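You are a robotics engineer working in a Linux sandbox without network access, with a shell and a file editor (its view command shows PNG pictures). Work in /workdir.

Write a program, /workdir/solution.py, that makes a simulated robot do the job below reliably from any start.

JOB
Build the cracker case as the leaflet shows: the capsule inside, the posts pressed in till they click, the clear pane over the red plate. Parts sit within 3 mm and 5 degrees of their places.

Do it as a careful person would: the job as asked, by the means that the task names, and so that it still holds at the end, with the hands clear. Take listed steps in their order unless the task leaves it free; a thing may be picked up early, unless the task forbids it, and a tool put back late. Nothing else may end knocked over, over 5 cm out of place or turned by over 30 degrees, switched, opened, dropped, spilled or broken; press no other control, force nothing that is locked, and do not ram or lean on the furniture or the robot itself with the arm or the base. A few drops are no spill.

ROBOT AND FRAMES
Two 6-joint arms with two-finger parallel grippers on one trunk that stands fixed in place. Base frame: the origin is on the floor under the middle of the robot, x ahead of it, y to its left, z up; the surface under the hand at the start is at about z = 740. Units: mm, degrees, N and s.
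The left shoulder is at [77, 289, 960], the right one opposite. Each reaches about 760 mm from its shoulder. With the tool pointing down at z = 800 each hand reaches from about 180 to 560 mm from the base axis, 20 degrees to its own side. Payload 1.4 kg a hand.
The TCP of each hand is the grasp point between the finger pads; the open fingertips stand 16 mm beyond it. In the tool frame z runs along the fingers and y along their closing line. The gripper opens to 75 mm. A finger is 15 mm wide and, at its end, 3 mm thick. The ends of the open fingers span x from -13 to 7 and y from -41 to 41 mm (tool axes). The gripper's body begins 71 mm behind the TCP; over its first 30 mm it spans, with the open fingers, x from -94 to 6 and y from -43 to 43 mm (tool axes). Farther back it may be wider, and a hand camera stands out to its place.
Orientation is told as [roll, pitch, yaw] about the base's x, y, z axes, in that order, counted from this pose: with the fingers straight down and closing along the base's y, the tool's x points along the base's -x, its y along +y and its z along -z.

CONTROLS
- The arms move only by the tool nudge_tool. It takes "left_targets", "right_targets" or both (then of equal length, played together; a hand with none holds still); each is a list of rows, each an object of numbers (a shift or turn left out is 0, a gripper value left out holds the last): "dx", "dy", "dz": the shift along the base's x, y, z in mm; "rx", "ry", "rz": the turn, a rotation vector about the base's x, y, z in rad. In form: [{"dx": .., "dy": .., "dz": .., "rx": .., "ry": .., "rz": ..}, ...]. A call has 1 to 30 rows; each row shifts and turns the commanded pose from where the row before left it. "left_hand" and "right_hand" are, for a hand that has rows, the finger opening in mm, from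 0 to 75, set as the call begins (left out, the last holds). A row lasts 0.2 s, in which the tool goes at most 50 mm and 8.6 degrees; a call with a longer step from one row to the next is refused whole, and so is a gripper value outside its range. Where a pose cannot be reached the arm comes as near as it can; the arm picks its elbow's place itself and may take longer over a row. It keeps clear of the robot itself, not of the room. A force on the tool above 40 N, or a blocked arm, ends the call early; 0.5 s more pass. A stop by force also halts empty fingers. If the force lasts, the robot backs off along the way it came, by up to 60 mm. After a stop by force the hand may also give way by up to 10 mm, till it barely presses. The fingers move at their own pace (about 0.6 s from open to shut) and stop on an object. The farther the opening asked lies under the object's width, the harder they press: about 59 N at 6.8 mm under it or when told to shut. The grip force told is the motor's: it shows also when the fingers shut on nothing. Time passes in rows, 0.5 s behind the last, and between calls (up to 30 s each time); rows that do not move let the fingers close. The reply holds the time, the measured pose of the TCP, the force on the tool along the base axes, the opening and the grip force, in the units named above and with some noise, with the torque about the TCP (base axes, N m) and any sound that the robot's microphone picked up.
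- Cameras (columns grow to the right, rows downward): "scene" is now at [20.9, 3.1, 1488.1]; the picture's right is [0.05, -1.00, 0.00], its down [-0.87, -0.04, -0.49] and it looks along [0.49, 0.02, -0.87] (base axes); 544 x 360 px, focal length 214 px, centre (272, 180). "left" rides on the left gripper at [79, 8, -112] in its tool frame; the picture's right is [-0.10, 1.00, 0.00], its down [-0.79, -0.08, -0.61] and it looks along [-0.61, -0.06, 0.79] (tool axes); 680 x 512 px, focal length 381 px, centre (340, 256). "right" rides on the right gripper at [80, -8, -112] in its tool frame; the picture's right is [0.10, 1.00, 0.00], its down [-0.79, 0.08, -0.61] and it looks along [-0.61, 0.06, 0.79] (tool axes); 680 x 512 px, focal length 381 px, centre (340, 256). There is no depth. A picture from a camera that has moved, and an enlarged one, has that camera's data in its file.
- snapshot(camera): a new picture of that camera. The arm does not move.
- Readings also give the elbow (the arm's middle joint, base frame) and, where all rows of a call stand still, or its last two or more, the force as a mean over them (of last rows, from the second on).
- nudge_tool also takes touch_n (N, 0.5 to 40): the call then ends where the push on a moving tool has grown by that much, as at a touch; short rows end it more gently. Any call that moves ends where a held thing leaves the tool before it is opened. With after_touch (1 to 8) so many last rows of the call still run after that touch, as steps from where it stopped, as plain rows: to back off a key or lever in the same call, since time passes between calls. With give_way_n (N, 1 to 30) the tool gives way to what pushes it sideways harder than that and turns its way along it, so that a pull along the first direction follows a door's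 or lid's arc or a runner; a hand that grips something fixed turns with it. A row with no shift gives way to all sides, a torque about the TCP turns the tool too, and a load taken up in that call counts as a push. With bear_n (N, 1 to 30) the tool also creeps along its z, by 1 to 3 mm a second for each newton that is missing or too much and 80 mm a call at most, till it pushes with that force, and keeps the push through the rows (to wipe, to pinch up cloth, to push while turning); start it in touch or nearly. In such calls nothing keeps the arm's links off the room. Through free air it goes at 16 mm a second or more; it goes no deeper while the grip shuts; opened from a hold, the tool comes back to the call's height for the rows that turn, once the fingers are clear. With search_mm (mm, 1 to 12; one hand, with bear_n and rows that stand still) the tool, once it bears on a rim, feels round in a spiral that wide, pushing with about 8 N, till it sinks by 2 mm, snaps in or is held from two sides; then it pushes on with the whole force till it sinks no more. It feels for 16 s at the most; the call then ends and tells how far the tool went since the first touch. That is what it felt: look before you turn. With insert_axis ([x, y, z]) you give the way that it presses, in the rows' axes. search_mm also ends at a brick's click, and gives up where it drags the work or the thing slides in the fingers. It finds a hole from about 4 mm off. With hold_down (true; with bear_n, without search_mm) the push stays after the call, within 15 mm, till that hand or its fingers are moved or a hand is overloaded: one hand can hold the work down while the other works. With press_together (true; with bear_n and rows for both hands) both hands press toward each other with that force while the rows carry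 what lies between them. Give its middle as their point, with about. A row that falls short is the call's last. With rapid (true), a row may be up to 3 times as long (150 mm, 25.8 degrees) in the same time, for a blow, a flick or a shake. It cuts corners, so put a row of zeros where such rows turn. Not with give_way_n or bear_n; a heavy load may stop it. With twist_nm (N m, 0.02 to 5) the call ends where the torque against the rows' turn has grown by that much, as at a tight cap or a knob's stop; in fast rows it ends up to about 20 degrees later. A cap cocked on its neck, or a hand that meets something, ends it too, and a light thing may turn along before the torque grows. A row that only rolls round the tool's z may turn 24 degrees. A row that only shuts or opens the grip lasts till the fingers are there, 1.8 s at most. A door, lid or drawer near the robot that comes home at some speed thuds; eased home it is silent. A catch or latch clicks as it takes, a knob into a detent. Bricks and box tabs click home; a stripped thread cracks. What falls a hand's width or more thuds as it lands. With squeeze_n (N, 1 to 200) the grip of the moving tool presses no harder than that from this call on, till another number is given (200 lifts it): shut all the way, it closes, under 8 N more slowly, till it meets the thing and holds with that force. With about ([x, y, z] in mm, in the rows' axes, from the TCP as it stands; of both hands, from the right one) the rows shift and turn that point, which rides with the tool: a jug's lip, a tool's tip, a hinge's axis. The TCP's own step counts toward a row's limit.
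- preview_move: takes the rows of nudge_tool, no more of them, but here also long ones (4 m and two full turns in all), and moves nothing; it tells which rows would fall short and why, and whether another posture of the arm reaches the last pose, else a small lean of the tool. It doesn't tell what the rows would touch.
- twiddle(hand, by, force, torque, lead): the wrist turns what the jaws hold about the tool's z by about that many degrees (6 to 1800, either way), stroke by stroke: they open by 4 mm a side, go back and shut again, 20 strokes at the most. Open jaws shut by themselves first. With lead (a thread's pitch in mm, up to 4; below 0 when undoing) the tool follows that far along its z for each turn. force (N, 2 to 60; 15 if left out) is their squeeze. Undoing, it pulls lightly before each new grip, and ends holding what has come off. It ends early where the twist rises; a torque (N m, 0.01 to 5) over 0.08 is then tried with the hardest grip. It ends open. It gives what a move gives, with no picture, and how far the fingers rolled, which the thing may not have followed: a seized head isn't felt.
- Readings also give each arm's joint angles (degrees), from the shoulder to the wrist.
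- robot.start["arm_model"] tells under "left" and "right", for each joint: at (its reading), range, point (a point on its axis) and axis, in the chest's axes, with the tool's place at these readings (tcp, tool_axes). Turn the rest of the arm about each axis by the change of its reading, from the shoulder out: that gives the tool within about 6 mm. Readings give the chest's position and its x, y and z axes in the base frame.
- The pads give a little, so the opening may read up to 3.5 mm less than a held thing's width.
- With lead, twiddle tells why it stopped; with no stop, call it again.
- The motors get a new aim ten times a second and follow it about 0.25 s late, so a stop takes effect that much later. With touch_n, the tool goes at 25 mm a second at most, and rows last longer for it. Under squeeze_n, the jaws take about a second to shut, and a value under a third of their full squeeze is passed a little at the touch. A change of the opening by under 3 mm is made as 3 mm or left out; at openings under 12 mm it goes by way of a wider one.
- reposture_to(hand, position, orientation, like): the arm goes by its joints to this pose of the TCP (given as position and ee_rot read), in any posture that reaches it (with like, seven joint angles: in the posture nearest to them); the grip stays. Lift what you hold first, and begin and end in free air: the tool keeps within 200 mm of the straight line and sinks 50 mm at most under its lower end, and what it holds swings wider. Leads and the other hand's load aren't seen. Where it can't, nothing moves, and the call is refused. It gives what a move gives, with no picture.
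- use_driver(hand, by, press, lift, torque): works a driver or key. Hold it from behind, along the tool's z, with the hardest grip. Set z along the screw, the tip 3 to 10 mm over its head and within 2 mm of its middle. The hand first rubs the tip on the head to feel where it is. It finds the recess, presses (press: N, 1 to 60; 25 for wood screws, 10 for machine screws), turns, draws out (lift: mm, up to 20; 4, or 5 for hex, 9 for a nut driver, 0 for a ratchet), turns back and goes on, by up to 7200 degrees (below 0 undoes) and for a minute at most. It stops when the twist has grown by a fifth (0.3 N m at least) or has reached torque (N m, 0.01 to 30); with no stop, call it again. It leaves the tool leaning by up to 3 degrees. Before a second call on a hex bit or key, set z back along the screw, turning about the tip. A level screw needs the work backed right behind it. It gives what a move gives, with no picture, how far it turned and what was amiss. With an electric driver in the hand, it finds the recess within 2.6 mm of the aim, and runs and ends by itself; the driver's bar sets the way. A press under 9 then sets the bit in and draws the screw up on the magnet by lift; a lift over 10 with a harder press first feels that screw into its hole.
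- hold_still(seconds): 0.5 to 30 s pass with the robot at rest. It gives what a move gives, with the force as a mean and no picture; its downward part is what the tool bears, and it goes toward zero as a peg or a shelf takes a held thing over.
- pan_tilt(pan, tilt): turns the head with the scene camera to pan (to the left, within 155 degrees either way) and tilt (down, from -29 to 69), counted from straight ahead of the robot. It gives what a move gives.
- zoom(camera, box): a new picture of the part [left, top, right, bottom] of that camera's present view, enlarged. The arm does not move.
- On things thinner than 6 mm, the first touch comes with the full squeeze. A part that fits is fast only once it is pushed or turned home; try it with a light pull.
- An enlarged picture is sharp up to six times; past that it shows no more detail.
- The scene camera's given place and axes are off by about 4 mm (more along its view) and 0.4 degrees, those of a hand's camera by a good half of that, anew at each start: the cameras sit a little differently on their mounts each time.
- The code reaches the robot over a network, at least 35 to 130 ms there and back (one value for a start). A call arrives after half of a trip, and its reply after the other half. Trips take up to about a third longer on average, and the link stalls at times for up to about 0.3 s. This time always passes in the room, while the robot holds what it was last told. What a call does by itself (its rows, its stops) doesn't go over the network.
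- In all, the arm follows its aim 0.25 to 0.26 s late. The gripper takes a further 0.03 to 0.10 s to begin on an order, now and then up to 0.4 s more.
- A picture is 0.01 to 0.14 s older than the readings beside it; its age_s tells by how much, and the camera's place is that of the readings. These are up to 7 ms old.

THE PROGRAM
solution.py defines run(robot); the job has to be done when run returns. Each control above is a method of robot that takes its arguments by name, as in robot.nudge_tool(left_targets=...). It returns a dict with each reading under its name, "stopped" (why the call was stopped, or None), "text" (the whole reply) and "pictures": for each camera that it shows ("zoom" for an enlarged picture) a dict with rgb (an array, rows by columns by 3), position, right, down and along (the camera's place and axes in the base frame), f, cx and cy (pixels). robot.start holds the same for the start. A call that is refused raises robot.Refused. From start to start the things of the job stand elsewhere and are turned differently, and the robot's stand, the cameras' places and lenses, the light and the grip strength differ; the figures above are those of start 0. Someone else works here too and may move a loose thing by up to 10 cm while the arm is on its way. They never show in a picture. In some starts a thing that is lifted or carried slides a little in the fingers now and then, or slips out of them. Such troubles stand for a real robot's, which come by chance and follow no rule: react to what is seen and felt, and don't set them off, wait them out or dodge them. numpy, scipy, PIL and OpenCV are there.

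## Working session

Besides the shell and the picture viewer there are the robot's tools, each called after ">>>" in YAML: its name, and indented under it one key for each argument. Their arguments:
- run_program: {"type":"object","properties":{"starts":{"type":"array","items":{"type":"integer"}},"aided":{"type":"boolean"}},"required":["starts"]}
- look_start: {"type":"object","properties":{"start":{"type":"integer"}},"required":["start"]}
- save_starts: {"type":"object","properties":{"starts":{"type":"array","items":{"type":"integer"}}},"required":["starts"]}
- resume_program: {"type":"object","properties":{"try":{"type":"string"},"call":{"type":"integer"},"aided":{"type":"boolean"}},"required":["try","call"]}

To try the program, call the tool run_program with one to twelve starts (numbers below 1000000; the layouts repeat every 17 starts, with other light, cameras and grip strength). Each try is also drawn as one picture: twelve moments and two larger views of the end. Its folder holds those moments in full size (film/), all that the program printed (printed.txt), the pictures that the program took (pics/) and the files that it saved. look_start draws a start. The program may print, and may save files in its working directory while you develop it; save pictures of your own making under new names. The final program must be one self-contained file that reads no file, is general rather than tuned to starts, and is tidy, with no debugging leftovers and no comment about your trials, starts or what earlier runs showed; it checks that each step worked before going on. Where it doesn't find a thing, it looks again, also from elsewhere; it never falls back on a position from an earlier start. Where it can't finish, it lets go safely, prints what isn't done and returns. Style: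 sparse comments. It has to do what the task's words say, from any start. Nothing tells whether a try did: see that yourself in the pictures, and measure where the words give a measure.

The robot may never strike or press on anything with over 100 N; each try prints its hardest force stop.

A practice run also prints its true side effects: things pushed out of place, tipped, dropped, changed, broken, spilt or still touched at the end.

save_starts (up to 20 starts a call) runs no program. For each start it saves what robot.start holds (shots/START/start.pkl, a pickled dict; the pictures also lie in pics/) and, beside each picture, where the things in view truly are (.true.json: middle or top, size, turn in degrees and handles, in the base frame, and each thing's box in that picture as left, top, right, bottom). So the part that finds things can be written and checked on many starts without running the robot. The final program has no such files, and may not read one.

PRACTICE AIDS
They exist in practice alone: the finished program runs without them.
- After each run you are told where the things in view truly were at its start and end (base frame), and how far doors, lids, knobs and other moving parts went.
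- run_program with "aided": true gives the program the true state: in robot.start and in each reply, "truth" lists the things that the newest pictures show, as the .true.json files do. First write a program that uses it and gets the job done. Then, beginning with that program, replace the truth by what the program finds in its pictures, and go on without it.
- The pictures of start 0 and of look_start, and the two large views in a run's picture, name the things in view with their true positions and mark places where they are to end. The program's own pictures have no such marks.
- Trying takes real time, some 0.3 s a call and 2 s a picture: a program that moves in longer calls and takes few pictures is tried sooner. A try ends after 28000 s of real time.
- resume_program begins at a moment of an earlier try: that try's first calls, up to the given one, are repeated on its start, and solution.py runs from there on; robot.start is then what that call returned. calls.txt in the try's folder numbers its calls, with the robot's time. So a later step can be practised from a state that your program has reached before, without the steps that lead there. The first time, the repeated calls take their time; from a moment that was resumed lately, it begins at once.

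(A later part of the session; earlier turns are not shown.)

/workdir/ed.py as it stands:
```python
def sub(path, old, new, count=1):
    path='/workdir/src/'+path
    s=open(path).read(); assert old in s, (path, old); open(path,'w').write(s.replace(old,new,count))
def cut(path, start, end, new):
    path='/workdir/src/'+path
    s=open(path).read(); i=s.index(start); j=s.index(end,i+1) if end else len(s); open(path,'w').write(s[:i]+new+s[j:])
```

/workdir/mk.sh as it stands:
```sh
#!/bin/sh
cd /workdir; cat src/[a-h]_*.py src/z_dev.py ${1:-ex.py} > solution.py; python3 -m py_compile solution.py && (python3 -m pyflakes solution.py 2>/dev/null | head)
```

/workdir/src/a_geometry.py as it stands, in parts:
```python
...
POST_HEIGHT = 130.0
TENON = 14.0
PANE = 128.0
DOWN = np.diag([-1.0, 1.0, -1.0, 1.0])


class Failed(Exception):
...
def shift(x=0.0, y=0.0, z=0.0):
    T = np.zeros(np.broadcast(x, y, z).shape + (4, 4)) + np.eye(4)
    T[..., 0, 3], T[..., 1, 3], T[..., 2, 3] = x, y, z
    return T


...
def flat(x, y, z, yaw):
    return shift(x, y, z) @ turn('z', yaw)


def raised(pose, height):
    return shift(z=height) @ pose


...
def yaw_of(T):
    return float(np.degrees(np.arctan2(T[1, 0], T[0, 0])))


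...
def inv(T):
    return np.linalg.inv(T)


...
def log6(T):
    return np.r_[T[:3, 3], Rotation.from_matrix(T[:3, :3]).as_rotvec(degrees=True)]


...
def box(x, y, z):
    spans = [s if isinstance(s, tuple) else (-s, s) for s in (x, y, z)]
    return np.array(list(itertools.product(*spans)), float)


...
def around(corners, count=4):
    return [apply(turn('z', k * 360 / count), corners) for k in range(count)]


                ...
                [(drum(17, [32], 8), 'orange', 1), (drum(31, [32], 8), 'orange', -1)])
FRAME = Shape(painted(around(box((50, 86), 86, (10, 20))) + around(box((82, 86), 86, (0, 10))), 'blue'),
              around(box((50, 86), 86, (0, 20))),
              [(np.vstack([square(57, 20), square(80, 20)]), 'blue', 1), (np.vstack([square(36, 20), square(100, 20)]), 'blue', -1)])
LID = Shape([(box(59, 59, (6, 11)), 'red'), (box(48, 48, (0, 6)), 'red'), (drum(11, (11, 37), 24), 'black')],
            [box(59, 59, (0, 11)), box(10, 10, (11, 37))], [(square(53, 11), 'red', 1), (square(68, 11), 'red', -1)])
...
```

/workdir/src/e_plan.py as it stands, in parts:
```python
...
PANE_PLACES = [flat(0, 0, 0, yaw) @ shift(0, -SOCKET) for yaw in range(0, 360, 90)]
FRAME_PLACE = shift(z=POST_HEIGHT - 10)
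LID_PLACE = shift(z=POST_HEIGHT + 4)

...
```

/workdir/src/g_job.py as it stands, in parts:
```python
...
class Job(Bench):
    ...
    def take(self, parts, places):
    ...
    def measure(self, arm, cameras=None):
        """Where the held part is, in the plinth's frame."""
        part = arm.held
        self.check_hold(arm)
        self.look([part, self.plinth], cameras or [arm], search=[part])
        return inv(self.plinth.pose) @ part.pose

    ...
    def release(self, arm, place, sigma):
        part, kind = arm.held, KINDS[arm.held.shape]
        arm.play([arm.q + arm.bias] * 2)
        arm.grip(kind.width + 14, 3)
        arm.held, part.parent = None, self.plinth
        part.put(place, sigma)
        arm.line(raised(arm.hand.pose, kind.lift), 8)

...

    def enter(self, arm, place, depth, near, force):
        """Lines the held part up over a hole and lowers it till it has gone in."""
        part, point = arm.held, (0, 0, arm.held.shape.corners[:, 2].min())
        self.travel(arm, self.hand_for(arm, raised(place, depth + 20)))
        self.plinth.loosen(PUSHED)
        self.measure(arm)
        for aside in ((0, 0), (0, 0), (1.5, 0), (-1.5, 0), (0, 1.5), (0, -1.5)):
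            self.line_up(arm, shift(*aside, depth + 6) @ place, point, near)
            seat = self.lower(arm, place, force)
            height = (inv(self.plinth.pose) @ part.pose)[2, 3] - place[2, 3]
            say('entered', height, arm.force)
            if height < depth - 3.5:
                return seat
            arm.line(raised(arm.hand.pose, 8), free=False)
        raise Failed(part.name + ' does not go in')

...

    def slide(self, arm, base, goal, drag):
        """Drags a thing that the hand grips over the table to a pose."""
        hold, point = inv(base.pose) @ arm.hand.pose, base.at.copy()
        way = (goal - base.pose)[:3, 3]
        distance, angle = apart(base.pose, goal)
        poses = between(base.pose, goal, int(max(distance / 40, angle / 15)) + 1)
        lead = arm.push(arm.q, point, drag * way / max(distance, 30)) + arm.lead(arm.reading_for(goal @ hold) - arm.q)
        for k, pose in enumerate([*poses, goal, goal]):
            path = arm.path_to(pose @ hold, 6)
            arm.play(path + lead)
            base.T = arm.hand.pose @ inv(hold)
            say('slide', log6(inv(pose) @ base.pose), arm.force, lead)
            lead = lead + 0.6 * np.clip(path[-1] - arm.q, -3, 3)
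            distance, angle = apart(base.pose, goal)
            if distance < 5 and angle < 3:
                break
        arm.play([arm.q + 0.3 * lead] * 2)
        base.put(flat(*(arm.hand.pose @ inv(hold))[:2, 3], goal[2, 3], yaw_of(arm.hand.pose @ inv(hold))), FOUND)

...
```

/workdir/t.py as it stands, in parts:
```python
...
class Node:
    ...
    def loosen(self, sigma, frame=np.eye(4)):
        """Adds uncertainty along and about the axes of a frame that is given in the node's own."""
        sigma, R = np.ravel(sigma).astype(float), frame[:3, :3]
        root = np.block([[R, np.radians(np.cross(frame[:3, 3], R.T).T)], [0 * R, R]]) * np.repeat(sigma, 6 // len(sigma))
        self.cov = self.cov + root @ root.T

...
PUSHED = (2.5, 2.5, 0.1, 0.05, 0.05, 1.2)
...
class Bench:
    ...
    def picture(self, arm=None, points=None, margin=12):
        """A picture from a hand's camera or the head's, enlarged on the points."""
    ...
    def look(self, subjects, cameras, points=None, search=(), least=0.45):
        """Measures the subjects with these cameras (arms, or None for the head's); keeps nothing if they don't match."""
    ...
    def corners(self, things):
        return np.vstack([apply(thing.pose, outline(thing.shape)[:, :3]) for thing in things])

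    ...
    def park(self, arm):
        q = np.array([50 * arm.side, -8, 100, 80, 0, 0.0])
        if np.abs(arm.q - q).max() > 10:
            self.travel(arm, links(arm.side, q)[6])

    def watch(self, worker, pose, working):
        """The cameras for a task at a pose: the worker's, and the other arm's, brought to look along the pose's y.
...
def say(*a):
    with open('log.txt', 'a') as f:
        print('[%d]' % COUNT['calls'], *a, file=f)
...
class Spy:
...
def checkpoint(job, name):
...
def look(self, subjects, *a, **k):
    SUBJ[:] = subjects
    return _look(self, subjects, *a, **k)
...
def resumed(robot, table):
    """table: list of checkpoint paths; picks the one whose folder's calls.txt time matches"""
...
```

View /workdir/pics/a.png

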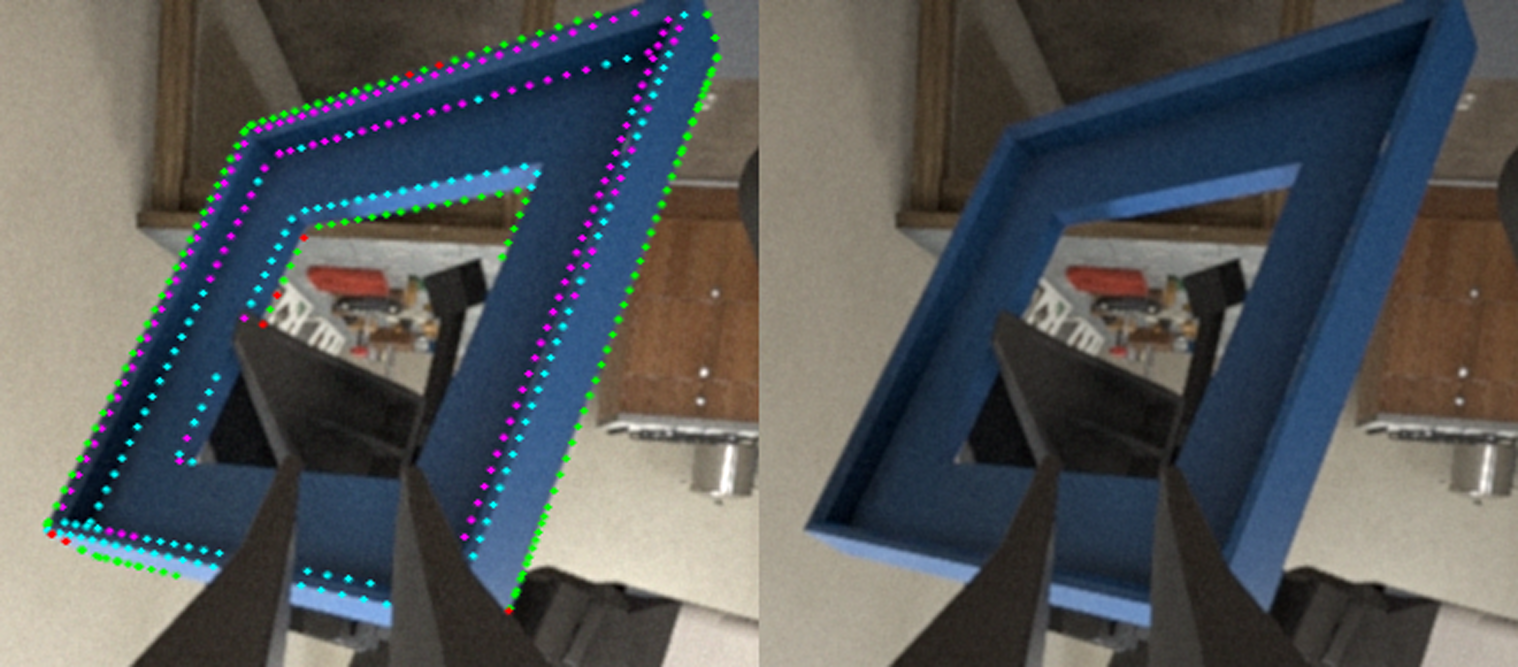

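```bash
cd /workdir; python3 - <<'E'
from ed import *
sub('a_geometry.py', "around(box((50, 86), 86, (10, 20))) + around(box((82, 86), 86, (0, 10)))", "around(box((50, 86), 86, (SKIRT, 20))) + around(box((83, 86), 86, (0, SKIRT)))")
sub('a_geometry.py', "PANE = 128.0\n", "PANE = 128.0\nSKIRT = 13.0\nPLUG = 6.0\n")
sub('a_geometry.py', "(box(59, 59, (6, 11)), 'red'), (box(48, 48, (0, 6)), 'red')", "(box(59, 59, (PLUG, 11)), 'red'), (box(48, 48, (0, PLUG)), 'red')")
sub('e_plan.py', "shift(z=POST_HEIGHT - 10)", "shift(z=POST_HEIGHT - SKIRT)")
sub('e_plan.py', "shift(z=POST_HEIGHT + 4)", "raised(FRAME_PLACE, 20 - PLUG)")
sub('g_job.py', "def enter(self, arm, place, depth, near, force):", "def enter(self, arm, place, depth, near, force, watched=False):")
sub('g_job.py', """        self.plinth.loosen(PUSHED)
        self.measure(arm)
""", """        cameras = [arm]
        if watched:
            sight = flat(*part.at - (0, 0, 20), yaw_of(arm.hand.pose))
            cameras = self.watch(arm, sight, [arm.hand.pose])
        self.plinth.loosen(PUSHED)
        self.measure(arm, cameras)
        self.cameras = cameras
""")
sub('g_job.py', "@ place, point, near)", "@ place, point, near, cameras)")
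sub('g_job.py', "    def slide(", '''    def set_frame(self):
        arm, place = self.take([self.frame], [FRAME_PLACE])
        self.enter(arm, place, SKIRT, 1.0, 2, True)
        say('frame down', log6(inv(place) @ self.measure(arm, self.cameras)))
        self.release(arm, self.frame.parent and inv(self.plinth.pose) @ self.frame.pose, (1, 1, 1, 0.5, 0.5, 0.5))
        self.look([self.frame, self.plinth], self.cameras)
        say('frame', log6(inv(place) @ self.frame.T))

    def set_lid(self):
        arm, place = self.take([self.lid], [LID_PLACE])
        self.enter(arm, place, PLUG, 1.0, 2, True)
        say('lid down', log6(inv(place) @ self.measure(arm, self.cameras)))
        self.release(arm, inv(self.plinth.pose) @ self.lid.pose, (1, 1, 1, 0.5, 0.5, 0.5))
        self.look([self.lid, self.plinth], self.cameras)
        say('lid', log6(inv(place) @ self.lid.T))

    def slide(''')
E
cat > ex.py <<'E'

def run(robot):
    robot=Spy(robot)
    j=resumed(robot,['017_start11/ck_268_pane.pkl']); L,R=j.arms
    j.set_frame()
    checkpoint(j,'frame')
    j.set_lid()
    for a in j.arms: j.park(a)
    j.picture(None,j.corners([j.frame,j.plinth]))
E
./mk.sh
```

```text
(no output)
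```

>>> resume_program:
  try: "017_start11"
  call: 268

```text
start 11: the program crashed; ended at 459 s after 33 calls; force stops 0; side effects: cc lid is still touched; picture: runs/018_start11/film.png
truly, at the start (base frame, mm): case plinth middle [351.0, 48.0, 755.0], turned -166.0 degrees; blue pane middle [543.0, -225.0, 814.0], turned -104.0 degrees; blue pane middle [411.0, -193.0, 814.0], turned -104.0 degrees; blue pane middle [499.0, -214.0, 814.0], turned -104.0 degrees; clear pane middle [455.0, -204.0, 814.0], turned -104.0 degrees; drying capsule middle [550.0, -36.0, 756.0], turned -137.0 degrees; top frame middle [388.0, 282.0, 750.0], turned -93.0 degrees; case lid middle [581.0, 298.0, 758.0], turned -74.0 degrees; slotted post middle [299.0, -116.0, 820.0], turned -89.0 degrees; slotted post middle [300.0, -168.0, 820.0], turned -89.0 degrees; slotted post middle [301.0, -220.0, 820.0], turned -89.0 degrees; slotted post middle [302.0, -272.0, 820.0], turned -89.0 degrees; white cracker box left lid wing middle [285.0, -517.0, 741.0], turned to 0.0 degrees (shut 90.0, open 0.0); white cracker box lid flap middle [395.0, -424.0, 741.0], turned to 0.0 degrees (shut 90.0, open 0.0); white cracker box lid middle [395.0, -520.0, 741.0], turned to 0.0 degrees (shut 90.0, open 0.0); white cracker box left back ear middle [275.0, -621.0, 741.0], turned to 0.0 degrees (shut 90.0, open 0.0)
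truly, at the end (base frame, mm): case plinth middle [351.0, 48.0, 755.0], turned -166.0 degrees; blue pane middle [419.0, 64.0, 829.0], turned -76.0 degrees; blue pane middle [283.0, 31.0, 828.0], turned -76.0 degrees; drying capsule middle [351.0, 47.0, 780.0], turned -150.0 degrees; top frame middle [352.0, 47.0, 893.0], turned -76.0 degrees; case lid middle [581.0, 297.0, 758.0], turned -74.0 degrees; slotted post middle [266.0, 98.0, 822.0], turned -76.0 degrees; slotted post middle [300.0, -38.0, 822.0], turned 14.0 degrees; white cracker box left lid wing middle [285.0, -517.0, 741.0], turned to 0.0 degrees (shut 90.0, open 0.0); white cracker box left back ear middle [275.0, -621.0, 741.0], turned to 0.0 degrees (shut 90.0, open 0.0); white cracker box lid middle [395.0, -520.0, 741.0], turned to 0.0 degrees (shut 90.0, open 0.0); white cracker box lid flap middle [395.0, -424.0, 741.0], turned to 0.0 degrees (shut 90.0, open 0.0); white cracker box back wall middle [395.0, -621.0, 741.0], turned to -0.0 degrees (shut 90.0, open 0.0); leaflet middle [761.0, -34.0, 873.0], turned -94.0 degrees; white cracker box left side middle [274.0, -727.0, 741.0], turned to 0.0 degrees (shut 90.0, open 0.0); post holder middle [300.0, -193.0, 751.0], turned -89.0 degrees
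truly, parts that move: white cracker box left lid wing turns from 90 (shut) to 0 (open) degrees: 0 at the start, 0 to 0 on the way, 0 at the end; white cracker box lid flap turns from 90 (shut) to 0 (open) degrees: 0 at the start, 0 to 0 on the way, 0 at the end; white cracker box lid turns from 90 (shut) to 0 (open) degrees: 0 at the start, 0 to 0 on the way, 0 at the end; white cracker box left back ear turns from 90 (shut) to 0 (open) degrees: 0 at the start, 0 to 0 on the way, 0 at the end; white cracker box back wall turns from 90 (shut) to 0 (open) degrees: -0 at the start, -0 to -0 on the way, -0 at the end; white cracker box left side turns from 90 (shut) to 0 (open) degrees: 0 at the start, 0 to 0 on the way, 0 at the end
Traceback (most recent call last):
  File "solution.py", line 1682, in run
    j.set_lid()
    ~~~~~~~~~^^
  File "solution.py", line 1528, in set_lid
    arm, place = self.take([self.lid], [LID_PLACE])
                 ~~~~~~~~~^^^^^^^^^^^^^^^^^^^^^^^^^
  File "solution.py", line 1359, in take
    self.close_on(arm, part, grasp, kind.width)
    ~~~~~~~~~~~~~^^^^^^^^^^^^^^^^^^^^^^^^^^^^^^
  File "solution.py", line 1352, in close_on
    raise Moved('the fingers did not close on ' + thing.name)
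<run_path>.Moved: the fingers did not close on the lid
```

```bash
cd /workdir; ls; ls src; wc -l src/*; tail -40 runs/018_start11/log.txt
```

```text
__pycache__
chk.py
dbg.py
ed.py
ex.py
kin0.py
kinmod.py
mk.sh
mont.py
montage.py
off.py
pics
pl.py
rect.py
runs
shots
solution.py
src
start0
sw.pkl
t.py
t2.py
tb.py
tb2.py
truth.py
tw.py
a_geometry.py
b_vision.py
c_arm.py
d_find.py
dev0.py
e_plan.py
f_bench.py
g_job.py
kin.py
z_dev.py
  236 src/a_geometry.py
  278 src/b_vision.py
  252 src/c_arm.py
   83 src/d_find.py
   45 src/dev0.py
  237 src/e_plan.py
  236 src/f_bench.py
  260 src/g_job.py
   39 src/kin.py
   93 src/z_dev.py
 1759 total
[268] choose [1.7] (0,) 0
[268] take the top frame left tilt 10 [ -0. -68.  23.] place [  0.   0. 117.   0.   0.   0.]
[271] fit 79 0.2s  fram:0.98/0.96 <top frame 1.0mm 0.9d> <left hand 3.3mm 1.2d>
[272] at grasp [ 0.3  0.1 -0.1 -0.2 -0.2 -0.1]
[273] width 35.5
[275] watch 2.318317025722087 90.0 38.0 280.0 46.977304799578164
[278] fit 80 0.7s  plin:0.62/0.50 fram:0.97/0.98 <top frame 3.2mm 0.1d> post:0.45/0.31 pane:0.69/0.28 <left hand 1.5mm 0.4d> <ight hand 1.1mm 0.2d>
[278] fit 81 0.6s  plin:0.63/0.50 fram:0.97/0.98 <top frame 3.2mm 0.1d> post:0.45/0.31 pane:0.70/0.34 <left hand 1.6mm 0.4d> <ight hand 1.0mm 0.2d>
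[281] fit 82 0.6s  plin:0.64/0.47 fram:0.95/0.94 post:0.36/0.28 <left hand 2.1mm 0.3d>
[281] fit 83 0.6s  plin:0.64/0.47 fram:0.95/0.94 post:0.36/0.28 <left hand 2.1mm 0.3d>
[281] line_up [ 1.9 -3.  -3.9] [-1.2  0.1 -0.1] inhand [  0.  -68.   26.3] jaws [1.7 0.  0. ]
[284] fit 84 0.6s  plin:0.61/0.53 fram:0.95/0.95 post:0.32/0.25
[284] fit 85 0.6s  plin:0.61/0.53 fram:0.94/0.95 post:0.32/0.24
[284] line_up [ 1.  -0.4 -1.9] [-0.5 -0.1 -0.1] inhand [  0.  -68.   26.3] jaws [ 1.7  0.  -0. ]
[285] entered 1.03752976285557 [-2.   0.4  1.9]
[287] fit 86 0.7s  plin:0.68/0.53 fram:0.96/0.97 post:0.33/0.33
[287] fit 87 0.7s  plin:0.68/0.53 fram:0.96/0.97 post:0.33/0.33
[287] frame down [-0.3  0.1  1.5 -0.5  0.1 -0. ]
[292] fit 88 0.5s  plin:0.89/0.80 fram:0.97/0.97
[292] frame [-0.   0.   1.5 -0.5  0.2  0. ]
[292] == checkpoint frame sim 441 real 132
[292] choose [0.9] (0,) 0
[292] take the lid left tilt 16 [ 0.  0. 32.] place [  0.   0. 131.   0.   0. 180.]
[295] fit 89 0.1s  lid:0.68/0.64 <the lid 3.1mm 0.5d> <left hand 4.5mm 0.9d>
[295] fit 90 0.1s  lid:0.68/0.64 <the lid 6.6mm 0.2d> <left hand 1.6mm 0.6d>
[297] fit 91 0.1s  lid:0.69/0.63 <the lid 2.4mm 0.3d> <left hand 1.6mm 0.5d>
[297] fit 92 0.1s  lid:0.69/0.64 <the lid 3.9mm 0.2d>
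[300] at grasp [-1.1 -1.6 -1.9  0.3 -0.3 -0.2]
[301] width 24.9
```

```bash
cd /workdir; cat src/a_geometry.py src/b_vision.py
```

```text
"""Builds the cracker case: capsule, posts, panes, top frame, lid.

Models of the parts are fitted to the edges in the pictures of all three cameras. The fits place the
parts, and they teach each arm how far it truly is from its readings. Lengths in mm, angles in degrees.
"""
import functools
import itertools

import cv2
import numpy as np
from scipy.linalg import block_diag
from scipy.spatial import ConvexHull
from scipy.spatial.distance import cdist
from scipy.spatial.transform import Rotation

TABLE = 740.0
PLINTH_HEIGHT = 24.0
SOCKET = 70.0
POST_HEIGHT = 130.0
TENON = 14.0
PANE = 128.0
SKIRT = 13.0
PLUG = 6.0
DOWN = np.diag([-1.0, 1.0, -1.0, 1.0])


class Failed(Exception):
    """A step did not work."""


# ---------------------------------------------------------------- poses

def shift(x=0.0, y=0.0, z=0.0):
    T = np.zeros(np.broadcast(x, y, z).shape + (4, 4)) + np.eye(4)
    T[..., 0, 3], T[..., 1, 3], T[..., 2, 3] = x, y, z
    return T


def turn(axis, degrees):
    i, j = {'x': (1, 2), 'y': (2, 0), 'z': (0, 1)}[axis]
    T = np.zeros(np.shape(degrees) + (4, 4)) + np.eye(4)
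    T[..., i, i] = T[..., j, j] = np.cos(np.radians(degrees))
    T[..., j, i] = np.sin(np.radians(degrees))
    T[..., i, j] = -T[..., j, i]
    return T


def flat(x, y, z, yaw):
    return shift(x, y, z) @ turn('z', yaw)


def raised(pose, height):
    return shift(z=height) @ pose


def pointing(yaw, tilt=0.0):
    """The tool pointing down, its fingers swung forward by tilt, then turned by yaw."""
    return turn('z', yaw) @ turn('y', -tilt) @ DOWN


def yaw_of(T):
    return float(np.degrees(np.arctan2(T[1, 0], T[0, 0])))


def lean_of(T):
    return float(np.degrees(np.arccos(np.clip(T[2, 2], -1, 1))))


def wrap(angle, period=360.0):
    return (angle + period / 2) % period - period / 2


def inv(T):
    return np.linalg.inv(T)


def apply(T, points):
    points = np.asarray(points, float)
    if T.ndim == 2:
        return points @ T[:3, :3].T + T[:3, 3]
    return points @ np.swapaxes(T[..., :3, :3], -1, -2) + T[..., None, :3, 3]


def exp6(d):
    T = shift(*d[:3])
    T[:3, :3] = Rotation.from_rotvec(d[3:], degrees=True).as_matrix()
    return T


def log6(T):
    return np.r_[T[:3, 3], Rotation.from_matrix(T[:3, :3]).as_rotvec(degrees=True)]


def apart(A, B):
    d = log6(inv(A) @ B)
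    return np.linalg.norm(d[:3]), np.linalg.norm(d[3:])


def between(A, B, count):
    """Poses on the straight way from A to B, B being the last."""
    d = log6(inv(A) @ B)
    return np.array([A @ exp6(d * (k + 1) / count) for k in range(count)])


def grid(*axes):
    return [a.ravel().astype(float) for a in np.meshgrid(*axes, indexing='ij')]


# ---------------------------------------------------------------- shapes

# Shades against the table's: logarithms of brightness, of red over green and of blue over green.
COLOURS = dict(wood=(0, 0, 0), plinth=(-0.04, 0.11, 0), hole=(-0.55, 0.03, 0.1), red=(-0.09, 0.8, 0.16),
               blue=(-0.1, -0.5, 0.57), orange=(0.06, 0.3, -0.33), white=(0.22, -0.16, 0.21),
               metal=(-0.1, -0.03, 0.05), holder=(-0.07, 0, -0.05), black=(-0.27, -0.12, 0.23),
               glass=(0.05, -0.1, 0.1), robot=(-0.3, -0.15, 0.25))
SPREADS = dict(wood=(0.16, 0.055, 0.1), plinth=(0.2, 0.06, 0.1), red=(0.35, 0.33, 0.3), blue=(0.4, 0.27, 0.25),
               orange=(0.25, 0.15, 0.27), white=(0.2, 0.085, 0.11))
PAINT = {name: i for i, name in enumerate(COLOURS)}


class Shape:
    """Convex solids, each given as (corners, paint) or (corners, paint, paint of the top).

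    bounds are boxes that hold the solids. marks are (points, paint, weight): where that paint shows,
    or with a weight below zero, where it doesn't.
    """

    def __init__(self, solids, bounds=None, marks=()):
        self.marks = marks
        self.bounds = np.array([(c.min(0), c.max(0)) for c in bounds or [solid[0] for solid in solids]])
        planes, paints, owner, edges = [], [], [], []
        for k, (corners, paint, *top) in enumerate(solids):
            hull = ConvexHull(corners).equations
            hull = hull[np.unique(np.round(hull, 3) + 0.0, axis=0, return_index=True)[1]]
            on = (np.abs(corners @ hull[:, :3].T + hull[:, 3]) < 0.01).astype(int)
            edges += [corners[pair] for pair in np.argwhere(np.triu(on @ on.T >= 2, 1))]
            planes += list(hull)
            paints += [PAINT[top[0] if top and plane[2] > 0.9 else paint] for plane in hull]
            owner += [k] * len(hull)
        self.planes, self.paints, self.owner, self.edges = map(np.array, (planes, paints, owner, edges))
        self.starts = np.flatnonzero(np.diff(self.owner, prepend=-1))
        self.corners = np.vstack([solid[0] for solid in solids])
        self.middle = (self.corners.min(0) + self.corners.max(0)) / 2
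        self.radius = np.linalg.norm(self.corners - self.middle, axis=1).max()

    def hit(self, origin, rays):
        """Depth of the first hit of each ray, and the plane that it hits."""
        slope = rays @ self.planes[:, :3].T
        slope[np.abs(slope) < 1e-9] = 1e-9
        t = -(self.planes[:, :3] @ origin + self.planes[:, 3]) / slope
        entering = np.where(slope < 0, t, -np.inf)
        near = np.maximum.reduceat(entering, self.starts, axis=1)
        far = np.minimum.reduceat(np.where(slope > 0, t, np.inf), self.starts, axis=1)
        near[(near > far) | (near < 20)] = np.inf
        first = near.argmin(1)
        return near.min(1), np.where(self.owner == first[:, None], entering, -np.inf).argmax(1)


def box(x, y, z):
    spans = [s if isinstance(s, tuple) else (-s, s) for s in (x, y, z)]
    return np.array(list(itertools.product(*spans)), float)


def drum(radius, z, sides=32):
    a = np.arange(sides) * 2 * np.pi / sides
    return np.array([(radius * np.cos(t), radius * np.sin(t), h) for t in a for h in z])


def around(corners, count=4):
    return [apply(turn('z', k * 360 / count), corners) for k in range(count)]


def ring(inner, outer, z, count=24):
    c, s = np.cos(np.pi / count), np.sin(np.pi / count)
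    return around(np.array([(r * c, r * s * k, h) for r in (inner, outer) for k in (-1, 1) for h in z]), count)


def square(half, z, count=4):
    return np.vstack(around(np.c_[np.full(count, half), np.linspace(-half, half, count, False), np.full(count, z)]))


def spots(x, y, z):
    return np.array(grid(x, y, z)).T


def painted(solids, *paints):
    return [(corners, *paints) for corners in solids]


@functools.cache
def hand_shape(opening, side):
    """Fingers, slide, barrel, wrist and camera of a gripper, in its tool frame."""
    solids = []
    for s in (-1, 1):
        def cut(z, back, thick):
            return [(x, s * (opening / 2 + y), z) for x in (back, 7) for y in (0, thick)]
        solids += [np.array(cut(16, -9, 3) + cut(-14, -37, 8)), np.array(cut(-14, -37, 8) + cut(-48, -70, 28))]
    wide = max(52.0, opening / 2 + 28)
    solids += [box((-94, 8), wide, (-88, -48)), drum(31, (-150, -88), 8) - (44, 0, 0),
               box((-15, 85), (8 * side - 6, 8 * side + 6), (-130, -116)),
               box((70, 102), (8 * side - 14, 8 * side + 14), (-137, -105))]
    return Shape(painted(solids, 'robot'))


# The plinth's frame lies on its top face, with the red plate toward -y; a post's at its shoulder;
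# a pane's in the middle of its lower edge; the others' in the middle of their undersides.
PLINTH = Shape([(box(90, 90, (-PLINTH_HEIGHT, 0)), 'plinth'), (box(52, (-92, -78), (-PLINTH_HEIGHT + 1, 0.3)), 'red')]
               + painted(around(box(6.6, 6.6, (-1, 0.05)) + (SOCKET, SOCKET, 0)), 'hole')
               + painted(ring(21.2, 25.2, (3, 7)), 'white'),
               [box(90, (-92, 90), (-PLINTH_HEIGHT, 0)), box(22, 22, (0, 7))],
               [(np.vstack([square(83, 0, 5), square(45, 0, 2)]), 'plinth', 1), (square(100, 0, 5), 'plinth', -1),
                (drum(23.2, [7], 12), 'white', 0.7), (drum(32, [7], 12), 'white', -0.7),
                (spots(range(-40, 41, 20), -85, 0), 'red', 0.7), (spots(range(-40, 41, 20), -70, 0), 'red', -0.7)])
POST = Shape(painted(around(box((2, 10), (2, 10), (0, POST_HEIGHT))) + [box(5, 5, (0, POST_HEIGHT))], 'metal', 'white')
             + [(np.vstack([box(6, 6, (2 - TENON, 0)), square(4, -TENON, 1)]), 'black')],
             [box(10, 10, (0, POST_HEIGHT)), box(6, 6, (-TENON, 0))],
             [(square(5, POST_HEIGHT, 1), 'white', 1), (square(17, POST_HEIGHT, 2), 'white', -1)])
BLUE_PANE = Shape([(box(PANE / 2, 1.5, (0, PANE)), 'blue')], None,
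                  [(spots((-57, -20, 20, 57), 0, (95, 120)), 'blue', 1), (spots((-73, 73), 0, (120, 138)), 'blue', -0.7)])
CLEAR_PANE = Shape(painted([box(58, 1.7, (z, z + 6)) for z in (6, 116)] + [box((x, x + 6), 1.7, (6, 122)) for x in (-58, 52)], 'metal')
                   + [(box(PANE / 2, 1.5, (0, PANE)), 'glass')], [box(PANE / 2, 1.5, (0, PANE))],
                   [(spots((-50, -20, 20, 50), 0, 120), 'white', 1), (spots((-50, -20, 20, 50), 0, 120), 'blue', -1)])
CAPSULE = Shape([(drum(20, (0, 23)), 'white'), (drum(20.5, (23, 32)), 'orange')], [box(19, 19, (0, 32))],
                [(drum(17, [32], 8), 'orange', 1), (drum(31, [32], 8), 'orange', -1)])
FRAME = Shape(painted(around(box((50, 86), 86, (SKIRT, 20))) + around(box((83, 86), 86, (0, SKIRT))), 'blue'),
              around(box((50, 86), 86, (0, 20))),
              [(np.vstack([square(57, 20), square(80, 20)]), 'blue', 1), (np.vstack([square(36, 20), square(100, 20)]), 'blue', -1)])
LID = Shape([(box(59, 59, (PLUG, 11)), 'red'), (box(48, 48, (0, PLUG)), 'red'), (drum(11, (11, 37), 24), 'black')],
            [box(59, 59, (0, 11)), box(10, 10, (11, 37))], [(square(53, 11), 'red', 1), (square(68, 11), 'red', -1)])
POST_SLOTS = (-78, -26, 26, 78)
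POST_HOLDER = Shape([(box(105, 28, (0, 22)), 'holder')] + [(box(6.6, 6.6, (21, 22.05)) + (x, 0, 0), 'hole') for x in POST_SLOTS],
                    [box(105, 28, (0, 22))])
PANE_SLOTS = (-67.5, -22.5, 22.5, 67.5)
PANE_HOLDER = Shape(painted([box(60, 90, (0, 10))] + [box(50, (y + a, y + b), (10, 34)) for y in PANE_SLOTS
                                                     for a, b in ((-10, -2), (2, 10))], 'holder'),
                    [box(60, 90, (0, 10)), box(50, 77.5, (10, 34))])


# ---------------------------------------------------------------- fitting models to pictures

FEATURES = np.array([[1 / 3, 1, 0], [1 / 3, -1, -1], [1 / 3, 0, 1]], np.float32) * np.float32([0.5, 1, 1])
SHADES = np.array(list(COLOURS.values()))


class Node:
    """A pose relative to a parent, with its uncertainty along and about its own axes."""

    def __init__(self, T, sigma=0.0, parent=None, shape=None, name=''):
        self.parent, self.shape, self.name = parent, shape, name
        self.put(T, sigma)

    def put(self, T, sigma):
        self.T = T.copy()
        sigma = np.ravel(sigma).astype(float)
        self.cov = np.diag(np.repeat(sigma, 6 // len(sigma)) ** 2 + 1e-8)

    def loosen(self, sigma, frame=np.eye(4)):
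        """Adds uncertainty along and about the axes of a frame that is given in the node's own."""
        sigma, R = np.ravel(sigma).astype(float), frame[:3, :3]
        root = np.block([[R, np.radians(np.cross(frame[:3, 3], R.T).T)], [0 * R, R]]) * np.repeat(sigma, 6 // len(sigma))
        self.cov = self.cov + root @ root.T

    def attach(self, parent, sigma):
        pose = self.pose
        self.parent = parent
        self.put(inv(parent.pose) @ pose if parent else pose, sigma)

    @property
    def pose(self):
        return self.parent.pose @ self.T if self.parent else self.T

    @property
    def at(self):
        return self.pose[:3, 3]

    def chain(self):
        return [self] + (self.parent.chain() if self.parent else [])


class View:
    """A picture and the node of the camera that took it."""

    def __init__(self, picture, camera):
        self.rgb, self.camera, self.f = np.ascontiguousarray(picture['rgb'][:, :, :3]), camera, float(picture['f'])
        self.centre = np.array([picture['cx'], picture['cy']]) - 0.5
        self.size = np.array(self.rgb.shape[1::-1])

    def smooth(self):
        return cv2.GaussianBlur(self.rgb.astype(np.float32), (0, 0), 0.7)

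    def shades(self):
        return np.log(self.smooth + 20) @ FEATURES

    def project(self, points):
        p = apply(inv(self.camera.pose), points)
        return p[..., :2] / np.maximum(p[..., 2:], 1.0) * self.f + self.centre

    def inside(self, pixels, margin=0):
        return ((pixels > margin) & (pixels < self.size - 1 - margin)).all(-1)

    def rays(self, pixels):
        d = (np.asarray(pixels, float) - self.centre) / self.f
        return np.concatenate([d, np.ones_like(d[..., :1])], -1) @ self.camera.pose[:3, :3].T

    def on_plane(self, pixels, z):
        rays = self.rays(pixels)
        return self.camera.at + rays * (z - self.camera.at[2]) / rays[..., 2:]

    def cast(self, pixels, bodies):
        """Depth, paint and normal of what the model shows at these pixels."""
        rays, origin = self.rays(pixels), self.camera.at
        depth, paint, normal = np.full(len(rays), np.inf), np.zeros(len(rays), int), np.zeros((len(rays), 3))
        unit = rays / np.linalg.norm(rays, axis=1, keepdims=True)
        for body in bodies:
            T, shape = body.pose, body.shape
            to_middle = apply(T, shape.middle) - origin
            near = np.flatnonzero(to_middle @ to_middle - (unit @ to_middle) ** 2 < shape.radius ** 2)
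            if len(near):
                t, plane = shape.hit(apply(inv(T), origin), rays[near] @ T[:3, :3])
                closer = t < depth[near]
                near, plane = near[closer], plane[closer]
                depth[near], paint[near] = t[closer], shape.paints[plane]
                normal[near] = shape.planes[plane, :3] @ T[:3, :3].T
        return depth, paint, normal


class Edges:
    """Points along the edges of one body that a view should show."""

    def __init__(self, view, body, scene, spacing=7.0):
        self.view, self.body = view, body
        T, edges = body.pose, body.shape.edges
        to_camera = inv(view.camera.pose) @ T
        ends = apply(to_camera, edges)
        length = np.linalg.norm(np.diff(view.project(apply(T, edges)), axis=1)[:, 0], axis=1)
        count = np.where((ends[..., 2].max(1) > 25) & (length > 2), np.clip(length // spacing, 1, 120), 0).astype(int)
        edge = np.repeat(np.arange(len(edges)), count)
        along = (np.arange(len(edge)) - np.repeat(np.cumsum(count) - count, count) + 0.5) / count[edge]
        direction = edges[edge, 1] - edges[edge, 0]
        points = edges[edge, 0] + direction * along[:, None]
        depth = apply(to_camera, points)[:, 2]
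        pixels = view.project(apply(T, points))
        keep = view.inside(pixels, 4) & (depth > 25)
        edge, direction, points, depth, pixels = (a[keep] for a in (edge, direction, points, depth, pixels))
        tangent = view.project(apply(T, points + direction * 0.01)) - pixels
        normal = tangent[:, ::-1] * (1, -1) / (np.linalg.norm(tangent, axis=1, keepdims=True) + 1e-12)
        rays = np.vstack([pixels + normal * k for k in (-0.05, 0.05, -1.8, 1.8)])
        d, paint, facing = (a.reshape(4, len(pixels), *a.shape[1:]) for a in view.cast(rays, scene))
        touches = np.abs(d[:2] - depth) < 1.0
        same = touches.all(0) & (paint[0] == paint[1]) & ((facing[0] * facing[1]).sum(1) > 0.9)
        keep = touches.any(0) & (d[:2].min(0) > depth - 1.0) & ~same & (paint != PAINT['robot']).all(0)
        self.points, self.normal, self.pixels, self.depth, edge = (a[keep] for a in (points, normal, pixels, depth, edge))
        step = (SHADES[paint[1]] - SHADES[paint[0]])[keep]
        size = np.linalg.norm(step, axis=1)
        self.known = (size > 0.3) & ((paint[0] == paint[2]) & (paint[1] == paint[3]))[keep]
        self.step = step / np.maximum(size, 0.3)[:, None]
        self.full = np.where(self.known, np.clip(0.4 * size, 0.12, 0.3), 0.09)
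        self.trust = np.where(self.known, 1.0, 0.4) / np.sqrt(np.maximum(np.bincount(edge)[edge] / 3, 1))

    def __len__(self):
        return len(self.points)

    def response(self, change):
        """How well changes of shade across the points (points, ..., 3) match the expected ones; 1 is good."""
        shape = (-1,) + (1,) * (change.ndim - 2)
        signed = (change * self.step.reshape(shape + (3,))).sum(-1)
        plain = np.sqrt((change * change).sum(-1))
        return np.where(self.known.reshape(shape), signed, plain) / self.full.reshape(shape)

    def search(self, reach):
        """Finds up to four edges in the picture within reach of each point."""
        s = np.arange(-reach - 4, reach + 5, dtype=float)
        n = self.normal[:, None]
        grid = self.pixels[:, None] + n * s[:, None]
        profile = np.mean([cv2.remap(self.view.smooth, (grid + k * n[..., ::-1] * (1, -1)).astype(np.float32), None,
                                     cv2.INTER_LINEAR, borderMode=cv2.BORDER_REPLICATE) for k in (-2, -1, 0, 1, 2)], 0)
        shade = np.log(profile + 20) @ FEATURES
        r = self.response(shade[:, 2:] - shade[:, :-2]) * 1.6
        peak = np.where((r[:, 3:-3] >= r[:, 2:-4]) & (r[:, 3:-3] > r[:, 4:-2]), r[:, 3:-3], 0)
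        best = np.argsort(-peak, axis=1)[:, :4]
        rows = np.arange(len(peak))[:, None]
        strength = peak[rows, best]
        self.strength = np.clip(strength - 0.3, 0, 1) * np.sqrt(np.maximum(strength, 0) / (strength[:, :1] + 1e-6))
        slope = np.linalg.norm(profile[:, 2:] - profile[:, :-2], axis=2)
        best = best + 3
        best += np.argmax([slope[rows, best + k] for k in (-1, 0, 1)], 0) - 1
        a, b, c = (slope[rows, best + k] for k in (-1, 0, 1))
        self.offset = s[1:-1][best] + np.clip((a - c) / np.minimum(2 * (a - 2 * b + c), -1e-6), -0.6, 0.6)

    def misfit(self):
        now = self.view.project(apply(self.body.pose, self.points))
        return self.offset - ((now - self.pixels) * self.normal).sum(1)[:, None]

    def slack(self):
        return np.hypot(0.45, 0.12 * self.view.f / self.depth)

    def matched(self):
        near = np.abs(self.misfit()) < 2.5 * self.slack()[:, None]
        return np.minimum(2 * (self.strength * near).max(1), 1)

    def jacobian(self, nodes):
        """Pixels (points, 2) that the points move for each freedom of the nodes."""
        camera, world = self.view.camera.pose, apply(self.body.pose, self.points)
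        p = apply(inv(camera), world)
        g = (camera[:3, :2].T - (p[:, :2] / p[:, 2:])[..., None] * camera[:3, 2]) * (self.view.f / p[:, 2])[:, None, None]
        J = np.zeros((len(p), 2, 6 * len(nodes)))
        moves, sees = self.body.chain(), self.view.camera.chain()
        for k, node in enumerate(nodes):
            sign = (node in moves) - (node in sees)
            if sign:
                T = node.pose
                J[..., 6 * k:6 * k + 3] = sign * g @ T[:3, :3]
                J[..., 6 * k + 3:6 * k + 6] = sign * np.radians(np.cross((world - T[:3, 3])[:, None], g) @ T[:3, :3])
        return J


def visible_edges(views, bodies, scene, spacing=7.0):
    return [e for e in (Edges(v, b, scene, spacing) for v in views for b in bodies) if len(e)]


def scatter(views, bodies, scene, node, rng):
    """The step of a node, within its uncertainty, that brings the bodies' edges onto those of the pictures."""
    groups = visible_edges(views, bodies, scene, 14.0)
    if not groups:
        return np.zeros(6)
    root = np.linalg.cholesky(node.cov)
    slopes = [(e.jacobian([node]) @ root).astype(np.float32) for e in groups]
    motion = np.vstack(slopes).reshape(-1, 6)
    metric = motion.T @ motion / len(motion)
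    total = sum(e.trust.sum() for e in groups)
    tries = np.vstack([np.zeros(6), rng.normal(size=(900, 6)) * 1.3])
    widest = np.clip(np.sqrt(np.trace(metric)) / 3, 2, 9)
    for blur in np.geomspace(widest, 1.2, 5):
        images = {view: cv2.GaussianBlur(view.shades, (0, 0), blur) for view in views}
        score = -0.003 * total * (tries ** 2).sum(1)
        for e, J in zip(groups, slopes):
            at = e.pixels[:, None].astype(np.float32) + (J @ tries.T.astype(np.float32)).transpose(0, 2, 1)
            across = (e.normal[:, None] * blur * 1.2).astype(np.float32)
            change = np.subtract(*(cv2.remap(images[e.view], at + k * across, None, cv2.INTER_LINEAR,
                                             borderMode=cv2.BORDER_REPLICATE) for k in (1, -1)))
            r = np.clip(e.response(change) * 0.6, -0.5, 1)
            score += (e.trust * np.where(e.known, 1, 0.6 / blur ** 0.5)) @ r
        leaders = []
        for i in np.argsort(-score)[:200]:
            if len(leaders) < 8 and all((tries[i] - o) @ metric @ (tries[i] - o) > (0.5 * blur) ** 2 for o in leaders):
                leaders.append(tries[i])
        spread = np.linalg.cholesky(np.linalg.inv(metric / (0.45 * blur) ** 2 + np.eye(6) * 2))
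        tries = np.vstack([leaders, np.repeat(leaders, 50, 0) + rng.normal(size=(50 * len(leaders), 6)) @ spread.T])
    return root @ tries[0]


def fit(views, bodies, scene, nodes, rough=(), reach=7):
    """Moves the nodes till the bodies' edges lie on those of the views, and narrows their uncertainty.

    rough lists (views, bodies, node) for nodes that have to be searched for first. Returns, for each
    body, the share of its edges that were found and how much edge there was to find.
    """
    priors = [node.T.copy() for node in nodes]
    belief = np.zeros((6 * len(nodes),) * 2)
    for k, node in enumerate(nodes):
        belief[6 * k:6 * k + 6, 6 * k:6 * k + 6] = np.linalg.inv(node.cov)
    rng = np.random.default_rng(0)
    for some, guides, node in rough:
        node.T = node.T @ exp6(scatter(some, guides, scene, node, rng))
    groups, H = [], belief
    for widths in ((reach / 2, reach / 3, reach / 4), (reach / 4, reach / 7, 0, 0, 0)):
        groups = visible_edges(views, bodies, scene)
        for e in groups:
            e.search(int(max(4, 2.2 * widths[0])))
            e.slopes = np.einsum('ni,nij->nj', e.normal, e.jacobian(nodes))
        for width in widths:
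            H = belief.copy()
            pull = -belief @ np.concatenate([log6(inv(T) @ node.T) for T, node in zip(priors, nodes)])
            for e in groups:
                r, sigma = e.misfit(), np.hypot(e.slack(), width)[:, None]
                w = e.strength * np.exp(-0.5 * (r / (1.3 * sigma)) ** 2)
                w *= e.trust[:, None] / (w.sum(1, keepdims=True) + 0.15) / sigma ** 2
                H += e.slopes.T @ (e.slopes * w.sum(1)[:, None])
                pull += e.slopes.T @ (w * r).sum(1)
            for node, step in zip(nodes, np.linalg.solve(H, pull).reshape(-1, 6)):
                node.T = node.T @ exp6(step)
    cov = np.linalg.inv(H)
    for k, node in enumerate(nodes):
        node.cov = cov[6 * k:6 * k + 6, 6 * k:6 * k + 6]
    return Match(groups, nodes, cov)


class Match:
    """The outcome of a fit."""

    def __init__(self, groups, nodes, cov):
        self.groups, self.nodes, self.cov = groups, nodes, cov
        self.found = [e.matched() for e in groups]

    def tally(self, body=None, camera=None):
        pairs = [(e.trust, found) for e, found in zip(self.groups, self.found)
                 if (body is None or body in e.body.chain()) and camera in (None, e.view.camera)]
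        return sum(t @ f for t, f in pairs), sum(t.sum() for t, _ in pairs)

    def share(self, body=None, camera=None):
        found, total = self.tally(body, camera)
        return found / (total + 1.0)

    def weakest(self, body):
        """The share of a body's edges that were found, in the level direction in which it is least."""
        ways = np.array([(1, 0), (0.7, 0.7), (0, 1), (-0.7, 0.7)]).T
        k, found, total = 6 * self.nodes.index(body), 0.0, 0.0
        for e, matched in zip(self.groups, self.found):
            if e.body is body:
                weight = (e.slopes[:, k:k + 2] @ ways * (e.depth / e.view.f)[:, None]) ** 2 * e.trust[:, None]
                found, total = found + matched @ weight, total + weight.sum(0)
        return float(np.min((found + 0.25) / (total + 0.5)))
```

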